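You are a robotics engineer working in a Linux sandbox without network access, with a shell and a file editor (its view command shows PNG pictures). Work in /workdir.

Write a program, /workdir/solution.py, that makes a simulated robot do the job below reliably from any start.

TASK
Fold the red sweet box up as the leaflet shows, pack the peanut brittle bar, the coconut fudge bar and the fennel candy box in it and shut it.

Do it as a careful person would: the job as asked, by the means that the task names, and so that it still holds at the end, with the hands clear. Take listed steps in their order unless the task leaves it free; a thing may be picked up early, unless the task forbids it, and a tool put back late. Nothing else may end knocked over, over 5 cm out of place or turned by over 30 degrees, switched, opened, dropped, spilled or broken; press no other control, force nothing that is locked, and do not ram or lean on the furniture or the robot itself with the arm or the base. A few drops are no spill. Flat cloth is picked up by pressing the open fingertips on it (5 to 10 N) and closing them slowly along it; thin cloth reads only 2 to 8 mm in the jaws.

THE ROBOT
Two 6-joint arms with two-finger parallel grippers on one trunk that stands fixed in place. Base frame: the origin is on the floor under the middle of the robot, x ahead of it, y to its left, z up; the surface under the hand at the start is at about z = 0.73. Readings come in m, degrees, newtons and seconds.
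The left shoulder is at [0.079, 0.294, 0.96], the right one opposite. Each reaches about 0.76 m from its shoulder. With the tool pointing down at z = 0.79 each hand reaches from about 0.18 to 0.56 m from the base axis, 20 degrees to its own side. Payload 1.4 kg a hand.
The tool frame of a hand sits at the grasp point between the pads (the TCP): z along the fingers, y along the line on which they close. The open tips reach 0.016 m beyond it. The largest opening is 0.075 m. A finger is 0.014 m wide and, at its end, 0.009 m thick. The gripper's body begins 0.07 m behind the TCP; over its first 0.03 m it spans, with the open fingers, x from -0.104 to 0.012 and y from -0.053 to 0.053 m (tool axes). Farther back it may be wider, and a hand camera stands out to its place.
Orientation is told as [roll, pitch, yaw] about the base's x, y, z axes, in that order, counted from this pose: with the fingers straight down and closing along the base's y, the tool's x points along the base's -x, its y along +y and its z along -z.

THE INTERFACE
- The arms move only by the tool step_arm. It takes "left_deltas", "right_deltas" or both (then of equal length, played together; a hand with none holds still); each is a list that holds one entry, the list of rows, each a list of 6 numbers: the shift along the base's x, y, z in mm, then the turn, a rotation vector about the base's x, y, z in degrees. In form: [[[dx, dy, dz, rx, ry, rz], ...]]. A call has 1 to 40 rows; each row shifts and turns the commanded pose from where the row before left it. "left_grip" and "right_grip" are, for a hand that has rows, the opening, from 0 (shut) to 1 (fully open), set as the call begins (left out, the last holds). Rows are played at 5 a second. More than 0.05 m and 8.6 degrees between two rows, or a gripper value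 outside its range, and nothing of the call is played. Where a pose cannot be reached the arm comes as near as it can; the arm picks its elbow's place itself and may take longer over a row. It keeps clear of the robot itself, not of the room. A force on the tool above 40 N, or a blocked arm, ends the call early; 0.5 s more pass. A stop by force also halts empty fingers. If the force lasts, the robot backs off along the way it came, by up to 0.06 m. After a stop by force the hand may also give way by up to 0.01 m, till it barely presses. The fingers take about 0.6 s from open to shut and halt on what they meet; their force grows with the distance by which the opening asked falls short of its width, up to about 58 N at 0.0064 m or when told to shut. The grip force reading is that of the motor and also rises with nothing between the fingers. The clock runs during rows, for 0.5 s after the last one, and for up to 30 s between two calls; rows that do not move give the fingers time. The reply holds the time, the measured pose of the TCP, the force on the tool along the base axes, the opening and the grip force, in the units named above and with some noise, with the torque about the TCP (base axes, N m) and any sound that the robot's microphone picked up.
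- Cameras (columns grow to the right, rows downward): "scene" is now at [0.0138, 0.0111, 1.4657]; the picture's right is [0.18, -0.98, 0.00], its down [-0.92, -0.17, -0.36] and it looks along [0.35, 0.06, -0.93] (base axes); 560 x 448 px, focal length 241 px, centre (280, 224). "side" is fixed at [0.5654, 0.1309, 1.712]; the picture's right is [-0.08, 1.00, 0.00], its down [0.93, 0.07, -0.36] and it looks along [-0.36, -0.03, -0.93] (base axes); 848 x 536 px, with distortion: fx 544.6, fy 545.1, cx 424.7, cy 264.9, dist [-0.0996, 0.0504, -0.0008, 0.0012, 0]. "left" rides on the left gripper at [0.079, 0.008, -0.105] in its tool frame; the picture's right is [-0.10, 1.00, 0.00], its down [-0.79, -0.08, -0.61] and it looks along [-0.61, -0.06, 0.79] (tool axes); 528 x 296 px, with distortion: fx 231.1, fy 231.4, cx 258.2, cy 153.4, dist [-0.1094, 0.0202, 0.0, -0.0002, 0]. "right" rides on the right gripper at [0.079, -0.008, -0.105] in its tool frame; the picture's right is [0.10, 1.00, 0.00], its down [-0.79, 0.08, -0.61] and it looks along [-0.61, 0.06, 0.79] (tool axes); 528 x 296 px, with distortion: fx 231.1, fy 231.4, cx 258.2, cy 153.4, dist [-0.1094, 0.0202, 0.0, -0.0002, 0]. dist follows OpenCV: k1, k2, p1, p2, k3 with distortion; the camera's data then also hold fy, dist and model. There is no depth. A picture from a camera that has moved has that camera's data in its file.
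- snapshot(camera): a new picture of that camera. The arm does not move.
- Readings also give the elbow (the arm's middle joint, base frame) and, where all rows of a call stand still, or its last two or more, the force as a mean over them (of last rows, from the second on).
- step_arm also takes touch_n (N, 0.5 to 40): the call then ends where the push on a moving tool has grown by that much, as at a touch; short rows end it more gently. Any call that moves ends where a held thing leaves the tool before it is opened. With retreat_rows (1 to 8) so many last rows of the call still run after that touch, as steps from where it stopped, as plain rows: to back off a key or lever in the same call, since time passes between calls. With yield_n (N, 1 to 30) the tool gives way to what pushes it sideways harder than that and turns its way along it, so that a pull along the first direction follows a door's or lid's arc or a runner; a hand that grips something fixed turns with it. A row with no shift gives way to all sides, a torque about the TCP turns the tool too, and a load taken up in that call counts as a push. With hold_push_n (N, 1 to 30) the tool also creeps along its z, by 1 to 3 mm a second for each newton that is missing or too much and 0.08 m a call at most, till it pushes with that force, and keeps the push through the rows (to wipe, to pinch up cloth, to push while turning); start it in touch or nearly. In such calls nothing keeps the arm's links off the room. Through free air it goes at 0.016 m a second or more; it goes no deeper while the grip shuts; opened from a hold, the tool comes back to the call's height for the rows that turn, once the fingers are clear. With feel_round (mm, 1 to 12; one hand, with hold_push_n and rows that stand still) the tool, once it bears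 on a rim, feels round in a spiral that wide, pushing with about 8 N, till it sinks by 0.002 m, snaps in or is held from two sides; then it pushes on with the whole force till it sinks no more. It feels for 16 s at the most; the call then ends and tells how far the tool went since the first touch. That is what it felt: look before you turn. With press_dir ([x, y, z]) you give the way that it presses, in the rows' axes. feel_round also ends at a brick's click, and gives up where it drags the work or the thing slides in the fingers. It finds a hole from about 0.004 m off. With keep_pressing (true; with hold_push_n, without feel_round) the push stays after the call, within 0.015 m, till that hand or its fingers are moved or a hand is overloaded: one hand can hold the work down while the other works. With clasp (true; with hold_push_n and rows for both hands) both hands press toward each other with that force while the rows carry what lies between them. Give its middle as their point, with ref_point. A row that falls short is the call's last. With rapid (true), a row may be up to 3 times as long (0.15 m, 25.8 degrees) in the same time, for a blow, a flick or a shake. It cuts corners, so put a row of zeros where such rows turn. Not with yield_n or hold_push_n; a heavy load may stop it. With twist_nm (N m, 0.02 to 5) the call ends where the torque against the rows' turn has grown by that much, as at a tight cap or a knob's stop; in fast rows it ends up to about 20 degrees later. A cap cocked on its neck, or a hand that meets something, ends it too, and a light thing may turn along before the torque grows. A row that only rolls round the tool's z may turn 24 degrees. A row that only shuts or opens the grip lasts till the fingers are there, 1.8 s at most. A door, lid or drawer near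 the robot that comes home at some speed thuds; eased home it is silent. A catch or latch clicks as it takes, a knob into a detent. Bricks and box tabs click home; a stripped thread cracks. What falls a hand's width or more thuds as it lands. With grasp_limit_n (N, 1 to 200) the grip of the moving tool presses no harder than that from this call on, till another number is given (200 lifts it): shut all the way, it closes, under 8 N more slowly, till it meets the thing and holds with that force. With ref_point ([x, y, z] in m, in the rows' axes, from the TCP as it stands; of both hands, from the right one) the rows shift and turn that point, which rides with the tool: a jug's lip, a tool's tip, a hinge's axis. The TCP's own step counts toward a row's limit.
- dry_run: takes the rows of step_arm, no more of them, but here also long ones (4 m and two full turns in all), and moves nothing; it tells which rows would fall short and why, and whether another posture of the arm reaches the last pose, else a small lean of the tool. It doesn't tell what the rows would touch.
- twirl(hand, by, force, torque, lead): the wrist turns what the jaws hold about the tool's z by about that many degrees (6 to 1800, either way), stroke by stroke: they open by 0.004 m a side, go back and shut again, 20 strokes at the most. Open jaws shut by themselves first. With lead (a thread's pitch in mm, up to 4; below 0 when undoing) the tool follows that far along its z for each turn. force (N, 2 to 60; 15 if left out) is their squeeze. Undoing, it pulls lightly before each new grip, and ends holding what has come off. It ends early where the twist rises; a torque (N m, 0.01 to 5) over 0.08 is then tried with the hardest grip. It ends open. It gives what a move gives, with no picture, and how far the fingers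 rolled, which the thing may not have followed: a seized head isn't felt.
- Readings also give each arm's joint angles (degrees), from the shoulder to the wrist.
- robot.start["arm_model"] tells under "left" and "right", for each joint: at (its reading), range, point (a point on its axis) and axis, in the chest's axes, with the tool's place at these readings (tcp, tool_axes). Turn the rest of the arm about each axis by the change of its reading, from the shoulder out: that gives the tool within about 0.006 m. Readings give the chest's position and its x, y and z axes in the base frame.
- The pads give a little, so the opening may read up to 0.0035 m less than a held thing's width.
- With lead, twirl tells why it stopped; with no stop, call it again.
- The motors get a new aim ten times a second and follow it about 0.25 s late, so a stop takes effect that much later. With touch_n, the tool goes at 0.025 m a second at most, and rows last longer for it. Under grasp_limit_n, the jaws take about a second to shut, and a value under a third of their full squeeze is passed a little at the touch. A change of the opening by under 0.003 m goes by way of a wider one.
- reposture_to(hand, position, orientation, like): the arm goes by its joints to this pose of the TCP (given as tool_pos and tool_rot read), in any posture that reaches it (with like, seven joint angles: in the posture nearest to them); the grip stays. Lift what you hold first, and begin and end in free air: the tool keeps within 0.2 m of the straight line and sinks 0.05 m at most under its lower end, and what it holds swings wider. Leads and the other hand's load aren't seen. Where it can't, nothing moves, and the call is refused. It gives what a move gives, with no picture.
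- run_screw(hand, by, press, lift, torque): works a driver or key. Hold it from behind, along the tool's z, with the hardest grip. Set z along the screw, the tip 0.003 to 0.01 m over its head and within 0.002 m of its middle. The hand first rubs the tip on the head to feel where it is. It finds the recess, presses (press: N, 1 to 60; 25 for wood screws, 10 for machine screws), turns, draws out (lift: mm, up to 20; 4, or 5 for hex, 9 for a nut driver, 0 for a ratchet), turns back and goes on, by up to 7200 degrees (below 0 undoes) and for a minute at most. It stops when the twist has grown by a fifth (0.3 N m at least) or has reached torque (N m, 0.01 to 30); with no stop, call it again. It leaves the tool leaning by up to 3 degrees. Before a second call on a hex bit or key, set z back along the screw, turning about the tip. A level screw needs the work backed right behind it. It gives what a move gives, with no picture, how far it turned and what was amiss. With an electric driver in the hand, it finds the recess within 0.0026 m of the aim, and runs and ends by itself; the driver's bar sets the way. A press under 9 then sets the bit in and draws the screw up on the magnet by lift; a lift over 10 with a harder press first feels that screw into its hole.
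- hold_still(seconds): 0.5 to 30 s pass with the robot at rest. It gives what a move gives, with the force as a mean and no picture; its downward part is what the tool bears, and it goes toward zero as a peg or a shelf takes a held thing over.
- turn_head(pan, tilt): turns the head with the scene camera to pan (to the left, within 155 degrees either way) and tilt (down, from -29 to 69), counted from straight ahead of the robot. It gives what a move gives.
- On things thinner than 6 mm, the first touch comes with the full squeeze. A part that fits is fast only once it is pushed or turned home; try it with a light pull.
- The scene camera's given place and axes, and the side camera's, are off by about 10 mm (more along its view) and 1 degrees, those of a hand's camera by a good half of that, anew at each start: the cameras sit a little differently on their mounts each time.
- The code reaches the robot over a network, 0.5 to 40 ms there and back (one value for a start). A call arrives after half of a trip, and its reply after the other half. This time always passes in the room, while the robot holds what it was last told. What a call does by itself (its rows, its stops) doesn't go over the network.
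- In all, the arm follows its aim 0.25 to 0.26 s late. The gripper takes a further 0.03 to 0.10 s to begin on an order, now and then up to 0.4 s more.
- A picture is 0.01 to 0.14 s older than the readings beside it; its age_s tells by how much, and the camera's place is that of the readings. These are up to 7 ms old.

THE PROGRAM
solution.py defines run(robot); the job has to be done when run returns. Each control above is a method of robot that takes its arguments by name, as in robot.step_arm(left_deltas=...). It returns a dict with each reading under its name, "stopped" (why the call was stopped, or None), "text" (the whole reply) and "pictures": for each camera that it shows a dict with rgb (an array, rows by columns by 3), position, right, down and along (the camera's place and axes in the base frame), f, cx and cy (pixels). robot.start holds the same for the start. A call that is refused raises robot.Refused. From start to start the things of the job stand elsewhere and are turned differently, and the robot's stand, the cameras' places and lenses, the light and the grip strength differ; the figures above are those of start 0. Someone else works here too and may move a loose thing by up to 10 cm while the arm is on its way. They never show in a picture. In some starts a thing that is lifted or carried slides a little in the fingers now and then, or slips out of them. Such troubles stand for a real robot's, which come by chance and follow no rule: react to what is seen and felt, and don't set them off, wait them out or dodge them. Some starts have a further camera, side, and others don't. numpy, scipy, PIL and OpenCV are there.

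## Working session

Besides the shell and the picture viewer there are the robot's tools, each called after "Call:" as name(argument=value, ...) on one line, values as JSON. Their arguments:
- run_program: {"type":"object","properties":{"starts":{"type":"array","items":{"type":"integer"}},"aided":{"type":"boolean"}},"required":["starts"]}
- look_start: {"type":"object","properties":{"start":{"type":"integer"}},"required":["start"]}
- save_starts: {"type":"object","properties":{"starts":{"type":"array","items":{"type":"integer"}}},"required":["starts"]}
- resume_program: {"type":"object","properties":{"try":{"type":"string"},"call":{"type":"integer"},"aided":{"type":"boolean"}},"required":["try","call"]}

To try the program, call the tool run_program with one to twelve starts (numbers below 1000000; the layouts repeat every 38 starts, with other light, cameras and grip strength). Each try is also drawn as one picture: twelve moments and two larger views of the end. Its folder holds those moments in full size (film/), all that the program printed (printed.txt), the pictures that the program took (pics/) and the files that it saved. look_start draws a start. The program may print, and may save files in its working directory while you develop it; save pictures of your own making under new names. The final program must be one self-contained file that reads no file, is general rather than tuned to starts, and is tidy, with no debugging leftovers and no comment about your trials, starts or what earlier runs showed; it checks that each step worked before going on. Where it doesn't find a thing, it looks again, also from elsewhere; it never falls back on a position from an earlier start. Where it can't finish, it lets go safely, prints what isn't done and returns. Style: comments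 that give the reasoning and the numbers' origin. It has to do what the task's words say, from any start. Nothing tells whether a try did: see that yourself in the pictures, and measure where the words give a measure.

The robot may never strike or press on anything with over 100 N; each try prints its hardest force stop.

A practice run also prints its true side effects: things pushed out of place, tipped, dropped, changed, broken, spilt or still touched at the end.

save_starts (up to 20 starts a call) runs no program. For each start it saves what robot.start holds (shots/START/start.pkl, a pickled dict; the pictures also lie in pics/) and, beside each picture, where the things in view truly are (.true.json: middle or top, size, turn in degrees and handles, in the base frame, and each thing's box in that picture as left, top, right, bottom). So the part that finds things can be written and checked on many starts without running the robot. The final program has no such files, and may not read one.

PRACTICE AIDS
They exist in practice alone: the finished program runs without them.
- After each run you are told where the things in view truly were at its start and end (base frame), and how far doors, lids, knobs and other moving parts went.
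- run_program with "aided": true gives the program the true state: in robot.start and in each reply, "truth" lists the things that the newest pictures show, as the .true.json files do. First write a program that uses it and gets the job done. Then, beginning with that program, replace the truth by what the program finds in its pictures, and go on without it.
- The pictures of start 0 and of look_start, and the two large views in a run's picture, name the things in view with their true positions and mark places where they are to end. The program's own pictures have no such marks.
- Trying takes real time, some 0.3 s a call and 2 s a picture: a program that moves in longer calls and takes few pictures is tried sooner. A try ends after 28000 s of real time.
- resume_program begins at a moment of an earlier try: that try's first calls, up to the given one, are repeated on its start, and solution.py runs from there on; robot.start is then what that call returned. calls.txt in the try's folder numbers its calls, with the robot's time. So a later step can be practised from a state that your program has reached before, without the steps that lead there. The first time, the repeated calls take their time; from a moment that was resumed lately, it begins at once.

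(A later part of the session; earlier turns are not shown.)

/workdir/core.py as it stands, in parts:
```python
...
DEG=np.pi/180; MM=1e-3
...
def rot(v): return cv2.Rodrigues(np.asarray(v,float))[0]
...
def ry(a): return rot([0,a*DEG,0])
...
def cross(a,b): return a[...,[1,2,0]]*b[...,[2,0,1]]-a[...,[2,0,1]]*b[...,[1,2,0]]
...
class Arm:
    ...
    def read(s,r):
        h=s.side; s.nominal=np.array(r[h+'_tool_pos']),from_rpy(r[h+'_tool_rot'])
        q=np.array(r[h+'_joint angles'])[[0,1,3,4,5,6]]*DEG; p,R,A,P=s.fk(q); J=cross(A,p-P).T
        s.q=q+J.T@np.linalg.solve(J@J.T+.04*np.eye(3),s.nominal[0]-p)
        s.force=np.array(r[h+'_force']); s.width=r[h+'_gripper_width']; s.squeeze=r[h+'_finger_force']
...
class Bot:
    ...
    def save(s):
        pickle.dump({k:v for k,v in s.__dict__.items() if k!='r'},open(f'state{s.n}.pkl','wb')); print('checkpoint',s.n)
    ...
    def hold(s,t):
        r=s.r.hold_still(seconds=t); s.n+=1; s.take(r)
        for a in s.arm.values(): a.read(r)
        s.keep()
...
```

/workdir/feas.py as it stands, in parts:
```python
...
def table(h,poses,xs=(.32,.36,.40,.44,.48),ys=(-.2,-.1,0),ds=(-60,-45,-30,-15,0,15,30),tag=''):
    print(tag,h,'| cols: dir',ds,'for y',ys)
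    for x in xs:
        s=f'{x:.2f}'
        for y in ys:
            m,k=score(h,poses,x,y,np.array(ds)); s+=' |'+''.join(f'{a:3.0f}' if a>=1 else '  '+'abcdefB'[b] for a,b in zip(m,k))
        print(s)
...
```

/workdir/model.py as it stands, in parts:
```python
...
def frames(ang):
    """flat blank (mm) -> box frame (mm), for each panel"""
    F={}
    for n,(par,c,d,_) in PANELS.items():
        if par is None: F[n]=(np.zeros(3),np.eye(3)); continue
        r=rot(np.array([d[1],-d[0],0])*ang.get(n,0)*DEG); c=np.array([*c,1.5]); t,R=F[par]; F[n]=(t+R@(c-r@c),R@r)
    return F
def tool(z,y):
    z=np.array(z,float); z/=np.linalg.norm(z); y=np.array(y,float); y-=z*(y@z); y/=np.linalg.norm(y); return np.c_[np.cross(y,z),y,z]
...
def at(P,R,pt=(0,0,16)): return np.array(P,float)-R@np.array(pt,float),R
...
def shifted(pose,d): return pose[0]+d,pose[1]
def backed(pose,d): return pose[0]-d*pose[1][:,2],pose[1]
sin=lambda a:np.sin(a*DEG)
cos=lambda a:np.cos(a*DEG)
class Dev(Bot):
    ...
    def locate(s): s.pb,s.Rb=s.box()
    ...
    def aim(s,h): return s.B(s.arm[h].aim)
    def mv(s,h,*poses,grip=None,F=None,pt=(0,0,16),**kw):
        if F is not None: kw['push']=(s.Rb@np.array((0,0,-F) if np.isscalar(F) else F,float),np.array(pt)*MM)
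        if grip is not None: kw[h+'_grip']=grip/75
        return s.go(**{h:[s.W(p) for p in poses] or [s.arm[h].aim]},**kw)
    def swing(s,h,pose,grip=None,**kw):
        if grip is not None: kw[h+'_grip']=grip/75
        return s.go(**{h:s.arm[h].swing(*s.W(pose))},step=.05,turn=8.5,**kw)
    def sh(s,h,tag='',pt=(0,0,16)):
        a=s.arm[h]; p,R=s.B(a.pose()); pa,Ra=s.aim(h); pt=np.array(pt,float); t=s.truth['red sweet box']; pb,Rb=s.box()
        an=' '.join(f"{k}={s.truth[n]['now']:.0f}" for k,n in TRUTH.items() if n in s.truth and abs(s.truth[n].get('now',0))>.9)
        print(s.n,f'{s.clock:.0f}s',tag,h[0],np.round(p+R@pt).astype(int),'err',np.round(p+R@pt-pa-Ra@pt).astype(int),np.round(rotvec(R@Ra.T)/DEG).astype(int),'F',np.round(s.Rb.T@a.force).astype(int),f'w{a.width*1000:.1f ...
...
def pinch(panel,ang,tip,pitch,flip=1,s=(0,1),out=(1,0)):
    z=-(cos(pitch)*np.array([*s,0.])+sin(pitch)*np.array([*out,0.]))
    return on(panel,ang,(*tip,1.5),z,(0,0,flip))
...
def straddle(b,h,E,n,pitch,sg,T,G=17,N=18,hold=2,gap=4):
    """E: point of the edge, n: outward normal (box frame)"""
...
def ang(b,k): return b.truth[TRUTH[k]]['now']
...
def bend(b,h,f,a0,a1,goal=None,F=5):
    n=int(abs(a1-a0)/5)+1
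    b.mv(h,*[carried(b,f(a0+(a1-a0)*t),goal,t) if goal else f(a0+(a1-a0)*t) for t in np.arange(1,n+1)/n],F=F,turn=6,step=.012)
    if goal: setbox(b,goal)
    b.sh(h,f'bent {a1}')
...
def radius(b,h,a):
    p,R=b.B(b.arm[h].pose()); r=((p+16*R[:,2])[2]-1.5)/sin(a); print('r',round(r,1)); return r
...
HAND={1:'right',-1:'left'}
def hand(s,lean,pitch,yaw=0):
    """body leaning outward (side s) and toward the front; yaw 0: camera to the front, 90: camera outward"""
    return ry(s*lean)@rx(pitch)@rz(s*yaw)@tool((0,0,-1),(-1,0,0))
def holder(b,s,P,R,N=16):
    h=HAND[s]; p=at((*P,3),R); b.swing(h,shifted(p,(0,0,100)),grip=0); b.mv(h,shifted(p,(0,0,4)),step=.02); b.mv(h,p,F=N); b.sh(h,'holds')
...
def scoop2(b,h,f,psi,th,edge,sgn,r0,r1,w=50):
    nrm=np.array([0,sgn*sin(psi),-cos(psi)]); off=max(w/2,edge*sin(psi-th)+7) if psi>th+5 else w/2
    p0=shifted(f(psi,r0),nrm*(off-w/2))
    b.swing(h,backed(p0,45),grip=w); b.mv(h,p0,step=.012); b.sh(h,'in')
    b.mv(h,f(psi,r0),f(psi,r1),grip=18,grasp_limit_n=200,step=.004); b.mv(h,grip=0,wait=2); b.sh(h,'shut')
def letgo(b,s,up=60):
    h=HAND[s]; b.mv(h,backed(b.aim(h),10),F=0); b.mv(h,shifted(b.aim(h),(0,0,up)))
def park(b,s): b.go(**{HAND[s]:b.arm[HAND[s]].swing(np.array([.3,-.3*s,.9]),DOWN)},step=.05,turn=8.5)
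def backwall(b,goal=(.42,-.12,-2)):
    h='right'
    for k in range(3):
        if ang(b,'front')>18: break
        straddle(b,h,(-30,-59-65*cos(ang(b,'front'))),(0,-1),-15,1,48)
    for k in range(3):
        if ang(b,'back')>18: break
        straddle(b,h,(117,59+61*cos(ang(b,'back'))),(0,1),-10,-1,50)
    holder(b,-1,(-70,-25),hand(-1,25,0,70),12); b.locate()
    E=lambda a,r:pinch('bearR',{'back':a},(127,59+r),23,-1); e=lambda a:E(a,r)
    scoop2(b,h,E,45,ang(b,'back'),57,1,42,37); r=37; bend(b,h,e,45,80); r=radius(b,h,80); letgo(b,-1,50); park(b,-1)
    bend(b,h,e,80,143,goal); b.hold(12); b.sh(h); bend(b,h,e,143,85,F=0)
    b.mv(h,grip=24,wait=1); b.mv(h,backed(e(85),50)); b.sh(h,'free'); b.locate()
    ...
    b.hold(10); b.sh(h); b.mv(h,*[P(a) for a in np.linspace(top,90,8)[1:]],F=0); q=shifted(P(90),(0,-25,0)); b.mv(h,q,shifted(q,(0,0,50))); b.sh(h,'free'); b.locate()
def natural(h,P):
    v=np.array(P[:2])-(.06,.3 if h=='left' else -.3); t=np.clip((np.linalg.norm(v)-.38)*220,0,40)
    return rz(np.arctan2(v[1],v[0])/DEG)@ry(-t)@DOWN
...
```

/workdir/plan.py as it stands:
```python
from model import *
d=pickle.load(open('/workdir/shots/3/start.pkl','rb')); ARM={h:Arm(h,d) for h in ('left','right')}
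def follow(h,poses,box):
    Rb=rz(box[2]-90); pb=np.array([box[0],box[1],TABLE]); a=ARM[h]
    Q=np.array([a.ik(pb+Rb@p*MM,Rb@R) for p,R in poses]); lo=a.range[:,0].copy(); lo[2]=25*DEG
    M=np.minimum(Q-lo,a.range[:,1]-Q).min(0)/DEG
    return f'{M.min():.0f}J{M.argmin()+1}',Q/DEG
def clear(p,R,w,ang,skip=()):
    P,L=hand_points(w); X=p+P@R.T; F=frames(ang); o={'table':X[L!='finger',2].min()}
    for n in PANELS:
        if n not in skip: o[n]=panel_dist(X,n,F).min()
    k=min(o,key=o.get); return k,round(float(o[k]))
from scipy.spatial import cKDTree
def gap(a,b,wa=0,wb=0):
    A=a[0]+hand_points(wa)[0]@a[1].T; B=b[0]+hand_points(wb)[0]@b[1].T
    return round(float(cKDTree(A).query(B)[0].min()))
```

Call:
resume_program(try="runs/045_start3", call=62, aided=true)

```text
start 3: the program ran to its end; ended at 147 s after 9 calls; force stops 0; side effects: sweet box is still touched; sweet box front is still touched; picture: runs/047_start3/film.png
truly, at the start (base frame, m): red sweet box middle [0.414, -0.085, 0.731], turned -94.0 degrees; peanut brittle bar middle [0.222, 0.152, 0.738], turned 72.0 degrees; red sweet box inside top [0.418, -0.085, 0.733], turned -94.0 degrees; coconut fudge bar middle [0.377, 0.342, 0.738], turned -89.0 degrees; fennel candy box middle [0.375, 0.215, 0.739], turned -135.0 degrees; red sweet box front wall middle [0.323, -0.079, 0.731], turned to 0.0 degrees (shut 90.0, open 0.0); red sweet box right front ear middle [0.316, -0.195, 0.731], turned to -0.0 degrees (shut 90.0, open 0.0); red sweet box left front ear middle [0.332, 0.037, 0.731], turned to -0.0 degrees (shut 90.0, open 0.0); red sweet box right outer wall middle [0.405, -0.211, 0.731], turned to -0.0 degrees (shut 90.0, open 0.0); red sweet box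 left outer wall middle [0.422, 0.041, 0.731], turned to -0.0 degrees (shut 90.0, open 0.0); red sweet box right wall top middle [0.403, -0.246, 0.731], turned to 0.0 degrees (shut 90.0, open 0.0); red sweet box back wall middle [0.505, -0.091, 0.731], turned to -0.0 degrees (shut 90.0, open 0.0); red sweet box left wall top middle [0.425, 0.077, 0.731], turned to 0.0 degrees (shut 90.0, open 0.0); red sweet box right inner wall middle [0.4, -0.282, 0.731], turned to 0.0 degrees (shut 90.0, open 0.0); red sweet box right back ear middle [0.496, -0.207, 0.731], turned to 0.0 degrees (shut 90.0, open 0.0); red sweet box left back ear middle [0.512, 0.025, 0.731], turned to 0.0 degrees (shut 90.0, open 0.0)
truly, at the end (base frame, m): red sweet box middle [0.429, -0.119, 0.731], turned -88.0 degrees; peanut brittle bar middle [0.222, 0.152, 0.738], turned 72.0 degrees; red sweet box inside top [0.433, -0.119, 0.733], turned -88.0 degrees; coconut fudge bar middle [0.377, 0.342, 0.738], turned -89.0 degrees; fennel candy box middle [0.375, 0.215, 0.739], turned -135.0 degrees; red sweet box left outer wall middle [0.423, 0.007, 0.732], turned to 0.0 degrees (shut 90.0, open 0.0); red sweet box right front ear middle [0.357, -0.238, 0.757], turned to 1.3 degrees (shut 90.0, open 0.0); red sweet box left back ear middle [0.488, 0.0, 0.762], turned to -1.0 degrees (shut 90.0, open 0.0); red sweet box front wall middle [0.351, -0.122, 0.758], turned to 54.9 degrees (shut 90.0, open 0.0); red sweet box back wall middle [0.493, -0.116, 0.764], turned to 80.2 degrees (shut 90.0, open 0.0); red sweet box left wall top middle [0.422, 0.043, 0.732], turned to 0.1 degrees (shut 90.0, open 0.0); red sweet box left front ear middle [0.347, -0.006, 0.757], turned to 0.4 degrees (shut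 90.0, open 0.0); red sweet box left lid wing middle [0.504, -0.009, 0.853], turned to 0.0 degrees (shut 90.0, open 0.0); red sweet box left inner wall middle [0.42, 0.078, 0.732], turned to 0.1 degrees (shut 90.0, open 0.0); red sweet box right outer wall middle [0.434, -0.245, 0.732], turned to 0.0 degrees (shut 90.0, open 0.0); red sweet box lid middle [0.508, -0.116, 0.852], turned to 0.2 degrees (shut 90.0, open 0.0)
truly, parts that move: red sweet box front wall turns from 90 (shut) to 0 (open) degrees: 0 at the start, 0 to 54.9 on the way, 54.9 at the end; red sweet box right front ear turns from 90 (shut) to 0 (open) degrees: -0 at the start, -0 to 1.3 on the way, 1.3 at the end; red sweet box left front ear turns from 90 (shut) to 0 (open) degrees: -0 at the start, -0 to 0.4 on the way, 0.4 at the end; red sweet box right outer wall turns from 90 (shut) to 0 (open) degrees: -0 at the start, -0 to 0.5 on the way, 0 at the end; red sweet box left outer wall turns from 90 (shut) to 0 (open) degrees: -0 at the start, -0 to -0 on the way, 0 at the end; red sweet box right wall top turns from 90 (shut) to 0 (open) degrees: 0 at the start, 0 to 1.2 on the way, 1.2 at the end; red sweet box back wall turns from 90 (shut) to 0 (open) degrees: -0 at the start, -0 to 81.4 on the way, 80.2 at the end; red sweet box left wall top turns from 90 (shut) to 0 (open) degrees: 0 at the start, 0 to 0.1 on the way, 0.1 at the end
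resumed [ 0.42 -0.12  0.73] -2.0
62 127s  r [154  67  85] err [2 1 0] [0 0 0] F [ 0  0 -2] w23.8/0 front=25 back=81 fearR=1 topR=1 wingR=-1 | box [0 0 1] 0.0 0
65 134s holds l [-59  17   8] err [ 3 -3  5] [-1 -1  0] F [-2 -3 21] w0.0/46 front=25 back=81 fearR=1 topR=1 wingR=-1 bearL=-1 | box [1 0 1] -0.3 0
69 144s at r [  67 -124    8] err [ 1 -1 -2] [0 0 0] F [ 1 -5  3] w0.2/46 front=24 back=81 fearR=1 topR=1 wingR=-1 bearL=-1 | box [0 0 1] 0.0 0
70 145s front 60 r [  70 -102   40] err [ 4 -5 -3] [-1 -1  0] F [-1 -1 -6] w0.2/46 front=52 back=81 fearR=1 topR=1 wingR=-1 bearL=-1 | box [1 2 1] 1.4 0
71 147s front 100 r [ 76 -91  41] err [ 10 -33 -10] [-7 -2 -1] F [  3 -10   4] w0.2/46 front=55 back=80 fearR=1 topR=1 wingR=-1 bearL=-1 | box [3 9 1] 4.8 0
ABORT
```

```bash
cd /workdir
python3 - <<'E'
s=open('model.py').read()
a=s.index("def backwall"); e=s.index("def natural")
s=s[:a]+'''def walls(b,mid=(.39,-.14,-42),goal=(.41,-.11,-2)):
    h='right'
    for k in range(3):
        if ang(b,'front')>18: break
        straddle(b,h,(20,-59-65*cos(ang(b,'front'))),(0,-1),-15,1,48)
    F=lambda a,r:pinch('front',{'front':a},(-35,-59-r),22,-1,(0,-1)); f=lambda a:F(a,r)
    scoop2(b,h,F,45,ang(b,'front'),67,-1,44,40); r=40; bend(b,h,f,45,90); r=radius(b,h,90); bend(b,h,f,90,146); b.hold(12); b.sh(h); bend(b,h,f,146,86,mid,F=0)
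    b.mv(h,grip=24,wait=1); b.mv(h,backed(f(86),50)); b.sh(h,'free'); b.locate(); b.mv(h,shifted(b.aim(h),(130,40,20))); b.save()
    holder(b,-1,(-190,-20),hand(-1,5,32,0),10); b.locate()
    for k in range(4):
        if ang(b,'back')>18: break
        straddle(b,h,(117,59+61*cos(ang(b,'back'))),(0,1),-10,-1,48)
    E=lambda a,r:pinch('bearR',{'back':a},(127,59+r),22,-1); e=lambda a:E(a,r)
    scoop2(b,h,E,45,ang(b,'back'),57,1,43,39); r=39; bend(b,h,e,45,80); r=radius(b,h,80); letgo(b,-1,70); park(b,-1)
    bend(b,h,e,80,140,goal); b.hold(12); b.sh(h); bend(b,h,e,140,84,F=0)
    b.mv(h,grip=24,wait=1); b.mv(h,backed(e(84),50)); b.sh(h,'free'); b.locate()
def sidepinch(s,o,a,r=38,y=-22,pit=15):
    n='R' if s>0 else 'L'; t=(a-o)/2; T,R=frames({'outer'+n:o,'top'+n:t,'inner'+n:t})['inner'+n]
    return at(T+R@np.array([s*(165.1+r),y,1.5]),hand(s,90-a,pit,0))
def rollpose(s,x,z,lean,w,y=-15,pit=20):
    """x, z: pad-side tip of the inner finger"""
    R=hand(s,lean,pit,0); return at((s*x,y,z),R,(0,s*w/2,16))
def sidelift(b,s):
    h=HAND[s]; n='R' if s>0 else 'L'; A=lambda:sum(ang(b,k+n) for k in ('outer','top','inner'))
    for k in range(3):
        if A()>12: break
        straddle(b,h,(s*(165+63.4*cos(A())),-35),(s,0),15,-s,44)
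    w=50; off=max(w/2,66*sin(45-A())+7); p0=shifted(sidepinch(s,0,45,46),np.array([s*sin(45),0,-cos(45)])*(off-w/2))
    b.swing(h,backed(p0,45),grip=w); b.mv(h,p0,step=.012); b.sh(h,'in')
    b.mv(h,sidepinch(s,0,45,46),sidepinch(s,0,45,40),grip=18,grasp_limit_n=200,step=.004); b.mv(h,grip=0,wait=2); b.sh(h,'shut')
    def go(o0,a0,o1,a1,F):
        b.mv(h,*[sidepinch(s,o0+(o1-o0)*t,a0+(a1-a0)*t,40) for t in np.linspace(0,1,13)[1:]],F=F,turn=6,step=.012); b.sh(h,f'side {o1} {a1}')
    go(0,45,0,112,3); go(0,112,90,115,(-s*2,0,-1)); b.hold(4); go(90,115,50,100,0)
    b.mv(h,grip=24,wait=1); b.mv(h,backed(b.aim(h),45)); b.mv(h,shifted(b.aim(h),(s*60,0,0))); b.sh(h,'free'); b.locate()
def roll(b,s,w=44):
    h=HAND[s]; n='R' if s>0 else 'L'; o=ang(b,'outer'+n); a=o+ang(b,'top'+n)+ang(b,'inner'+n)
    def P(o,a,lean,r=40):
        T,R=frames({'outer'+n:o,'top'+n:(a-o)/2,'inner'+n:(a-o)/2})['inner'+n]; q=T+R@np.array([s*(165.1+r),0,0])
        return rollpose(s,s*q[0]+9*cos(lean),q[2]-9*sin(lean),lean,w)
    p=P(o,a,30); b.swing(h,shifted(p,(s*25,0,40)),grip=w); b.mv(h,shifted(p,(s*15,0,0)),p,step=.015); b.sh(h,'at')
    b.mv(h,*[P(o+(88-o)*t,a+(150-a)*t,30) for t in np.linspace(0,1,8)[1:]],F=(-s*1.5,0,-1),step=.012); b.sh(h,'150')
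    b.mv(h,*[P(88,a,l) for a,l in ((160,28),(170,26),(180,22),(190,18))],F=2.5,step=.012); b.sh(h,'190')
    b.mv(h,rollpose(s,96-w,45,8,w),rollpose(s,96-w,32,0,w),F=2,step=.008); b.sh(h,'down')
    r=b.mv(h,rollpose(s,84,32,0,12),grip=12,F=0,step=.004); b.sh(h,'12'); r=b.mv(h,grip=0,wait=3); b.sh(h,'shut')
    b.mv(h,grip=30,wait=1); b.mv(h,shifted(b.aim(h),(0,-15,65)),step=.015); b.sh(h,'free'); b.locate()
'''+s[e:]
open('model.py','w').write(s)
E
cat > t22.py <<'E'
from feas import *
kw=dict(xs=(.38,.41,.44),ys=(-.12,-.06,0),ds=(-15,0,15)); base={'front':84,'back':82,'fearR':90,'fearL':90,'bearR':90,'bearL':90}
table('left',[at((-190,-20,3),hand(-1,5,32,0)),at((-190,-20,100),hand(-1,5,32,0))],xs=(.37,.39,.41),ys=(-.17,-.14,-.11),ds=(-48,-42,-36))
print(clear(*at((-190,-20,3),hand(-1,5,32,0)),0,{'front':84,'back':80},skip=('innerL',)))
def strad(E,n,pitch,sg,T):
    n=np.array([*n,0.]); up=np.array([0,0,1.]); ax=np.cross(n,up); R=tool(-up,sg*n)@ry(pitch); lean=lambda t:rot(ax*t*DEG)@R; P=np.array([*E,0.])+n*4
    return [at(P+30*up,lean(-6),(0,sg*37.5,16)),at(P,lean(-6),(0,sg*37.5,16))]+[at(P-70*n+3*up,lean(t),(0,-sg*37,16)) for t in (0,T/2,T)]
S=strad((117,120),(0,1),-10,-1,48); print('back straddle',[clear(*p,56,{'front':84},skip=('base','back','bearR','outerR','wingR')) for p in S])
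for s in (1,-1):
    n='R' if s>0 else 'L'; H=at((-s*45,-35,3),hand(-s,28,10,0)); print('holder',clear(*H,0,base,skip=('base',)))
    S=strad((s*229,-35),(s,0),15,-s,44); print(S[0][1][:,0],S[0][1][:,2],[clear(*p,56,base,skip=('inner'+n,'outer'+n,'top'+n)) for p in S],gap(S[-1],H,56)); table(HAND[s],S,**kw)
    C=((0,45),(0,80),(0,112),(45,113),(90,115),(50,100)); S=[sidepinch(s,*c,40) for c in C]; print([clear(*p,3,base,skip=('inner'+n,'outer'+n,'top'+n)) for p in S],[gap(p,H) for p in S]); table(HAND[s],S+[backed(S[0],45)],**kw)
    S=[rollpose(s,*c) for c in ((140,90,30,44),(62,85,30,44),(56,60,20,44),(52,32,0,44),(84,32,0,12))]; print(S[-1],[clear(*p,44,base,skip=('inner'+n,'outer'+n,'top'+n,'fear'+n)) for p in S],[gap(p,H) for p in S]) if s>0 else 0; table(HAND[s],S,**kw)
E
python3 t22.py | tail -n +3
```

```text
0.39 | 40 51 60 | 47 57 65 | 52 62 68
0.41 | 30 43 53 | 38 50 59 | 45 55 64
('topL', 14)
back straddle [('lid', 41), ('lid', 24), ('lid', 26), ('topR', 33), ('front', 16)]
holder ('fearL', -1)
[ 0.03 -0.97  0.26] [-0.1  -0.26 -0.96] [('wingR', 11), ('wingR', 20), ('wingR', 19), ('wingR', 2), ('bearR', 0)] 80
 right | cols: dir (-15, 0, 15) for y (-0.12, -0.06, 0)
0.38 | 18 22 25 | 11 12 17 |  3  2  4
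0.41 | 13 16 18 |  6  7 11 |  d  d  d
0.44 |  7 10 10 |  d  d  3 |  d  d  c
[('table', 51), ('wingR', 24), ('lid', 19), ('lid', 25), ('flap', 27), ('flap', 28)] [225, 172, 97, 93, 55, 120]
 right | cols: dir (-15, 0, 15) for y (-0.12, -0.06, 0)
0.38 |  B 24 24 |  B 24 37 |  B 22 33
0.41 |  2 39 21 |  2 30 33 |  2 20 32
0.44 | 17 37 16 | 17 28 29 |  6 17 29
(array([ 90.  , -20.47,  47.04]), array([[ 0.  , -1.  ,  0.  ],
       [-0.94,  0.  ,  0.34],
       [-0.34,  0.  , -0.94]])) [('bearR', 61), ('bearR', 24), ('bearR', 20), ('bearR', 13), ('bearR', 24)] [191, 116, 100, 59, 75]
 right | cols: dir (-15, 0, 15) for y (-0.12, -0.06, 0)
0.38 |  4 28 40 |  4 28 40 |  4 28 40
0.41 | 19 43 52 | 19 43 55 | 19 43 55
0.44 | 34 53 48 | 34 53 55 | 34 53 57
holder ('fearR', -1)
[-0.03 -0.97  0.26] [ 0.1  -0.26 -0.96] [('wingL', 11), ('wingL', 20), ('wingL', 19), ('wingL', 2), ('bearL', 0)] 80
 left | cols: dir (-15, 0, 15) for y (-0.12, -0.06, 0)
0.38 |  c  c  c |  c  d  d |  4  2  3
0.41 |  c  c  c |  c  c  d |  d  d  d
0.44 |  c  c  c |  c  c  c |  c  d  d
[('table', 51), ('wingL', 24), ('lid', 19), ('lid', 25), ('flap', 27), ('flap', 28)] [225, 172, 97, 93, 55, 120]
 left | cols: dir (-15, 0, 15) for y (-0.12, -0.06, 0)
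0.38 |  3  c  c | 22 10  B | 33 22  B
0.41 |  c  c  c | 19  6  d | 32 20  2
0.44 |  c  c  c | 15  d  c | 29 17  6
 left | cols: dir (-15, 0, 15) for y (-0.12, -0.06, 0)
0.38 | 40 28  4 | 40 28  4 | 40 28  4
0.41 | 53 43 19 | 55 43 19 | 55 43 19
0.44 | 43 46 34 | 59 56 34 | 57 53 34
```

```bash
cd /workdir && cat > t22.py <<'E'
from feas import *
kw=dict(xs=(.37,.40,.43),ys=(-.11,-.06,0),ds=(-15,0,15)); base={'front':84,'back':82,'fearR':90,'fearL':90,'bearR':90,'bearL':90}
def strad(E,n,pitch,sg,T):
    n=np.array([*n,0.]); up=np.array([0,0,1.]); ax=np.cross(n,up); R=tool(-up,sg*n)@ry(pitch); lean=lambda t:rot(ax*t*DEG)@R; P=np.array([*E,0.])+n*4
    return [at(P+30*up,lean(-6),(0,sg*37.5,16)),at(P,lean(-6),(0,sg*37.5,16))]+[at(P-70*n+3*up,lean(t),(0,-sg*37,16)) for t in (0,T/2,T)]
s=-1; n='L'
for pit in (30,40):
    S=strad((s*229,-15),(s,0),pit,-s,44); print(pit,[clear(*p,56,base,skip=('inner'+n,'outer'+n,'top'+n)) for p in S]); table('left',S,**kw)
    C=((0,45),(0,80),(0,108),(45,108),(90,108),(50,100)); S=[sidepinch(s,*c,40,0,pit) for c in C]; print([clear(*p,3,base,skip=('inner'+n,'outer'+n,'top'+n)) for p in S],clear(*S[0],50,base)); table(HAND[s],S+[backed(S[0],45)],**kw)
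E
python3 t22.py
```

```text
30 [('wingL', 13), ('table', 21), ('wingL', 21), ('wingL', 1), ('wingL', -1)]
 left | cols: dir (-15, 0, 15) for y (-0.11, -0.06, 0)
0.37 |  c  c  c |  c  c  d |  c  d  d
0.40 |  c  c  c |  c  c  c |  c  c  d
0.43 |  c  c  c |  c  c  c |  c  c  c
[('table', 43), ('wingL', 40), ('front', 29), ('flap', 37), ('flap', 40), ('flap', 40)] ('innerL', 3)
 left | cols: dir (-15, 0, 15) for y (-0.11, -0.06, 0)
0.37 | 33 12  B | 33 12  B | 33 12  B
0.40 | 42 27  B | 42 26  B | 38 27  B
0.43 | 39 25  4 | 42 33  9 | 39 36  9
40 [('wingL', 13), ('table', -3), ('table', 2), ('table', -4), ('table', -9)]
 left | cols: dir (-15, 0, 15) for y (-0.11, -0.06, 0)
0.37 |  c  c  c |  c  c  d |  c  c  d
0.40 |  c  c  c |  c  c  c |  c  c  c
0.43 |  c  c  c |  c  c  c |  c  c  c
[('table', 33), ('front', 59), ('front', 17), ('fearL', 41), ('fearL', 49), ('fearL', 45)] ('innerL', 3)
 left | cols: dir (-15, 0, 15) for y (-0.11, -0.06, 0)
0.37 | 28  3  B | 28  3  B | 28  3  B
0.40 | 39 17  B | 39 15  B | 39 17  B
0.43 | 47 24  3 | 45 22  3 | 39 24  2
```

```bash
cd /workdir && sed -i 's/for pit in (30,40):/for pit in (-15,-25):/; /C=((0,45)/d' t22.py && python3 t22.py
```

```text
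-15 [('wingL', 21), ('wingL', 19), ('wingL', 14), ('wingL', 8), ('fearL', 0)]
 left | cols: dir (-15, 0, 15) for y (-0.11, -0.06, 0)
0.37 | 26 10  d | 39 23  3 | 42 28  3
0.40 | 24  7  d | 38 21  8 | 42 35 18
0.43 | 20  1  d | 36 18  4 | 42 34 18
-25 [('wingL', 40), ('wingL', 37), ('wingL', 33), ('front', 27), ('fearL', -1)]
 left | cols: dir (-15, 0, 15) for y (-0.11, -0.06, 0)
0.37 | 38 19  B | 38 19  B | 38 19  B
0.40 | 39 22  3 | 39 34 10 | 40 34 10
0.43 | 39 21  d | 39 35 14 | 41 39 25
```

```bash
cd /workdir; ls; wc -l *.py
```

```text
__pycache__
core.py
e1_walls.py
feas.py
geo.py
lib0.py
model.py
mont.py
pics
plan.py
runs
shots
solution.py
start0
survey.py
t1.py
t10.py
t11.py
t12.py
t13.py
t14.py
t15.py
t16.py
t17.py
t18.py
t19.py
t2.py
t20.py
t21.py
t22.py
t3.py
t4.py
t5.py
t6.py
t7.py
t8.py
t9.py
v
vis0.py
  152 core.py
   22 e1_walls.py
   29 feas.py
   15 geo.py
   81 lib0.py
  242 model.py
   16 mont.py
   16 plan.py
   10 solution.py
   13 survey.py
    7 t1.py
   22 t10.py
   37 t11.py
   61 t12.py
   18 t13.py
   13 t14.py
   15 t15.py
   18 t16.py
    9 t17.py
    8 t18.py
   28 t19.py
   65 t2.py
   30 t20.py
   12 t21.py
    8 t22.py
   11 t3.py
   13 t4.py
    9 t5.py
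   14 t6.py
   73 t7.py
   22 t8.py
   10 t9.py
   23 vis0.py
 1122 total
```

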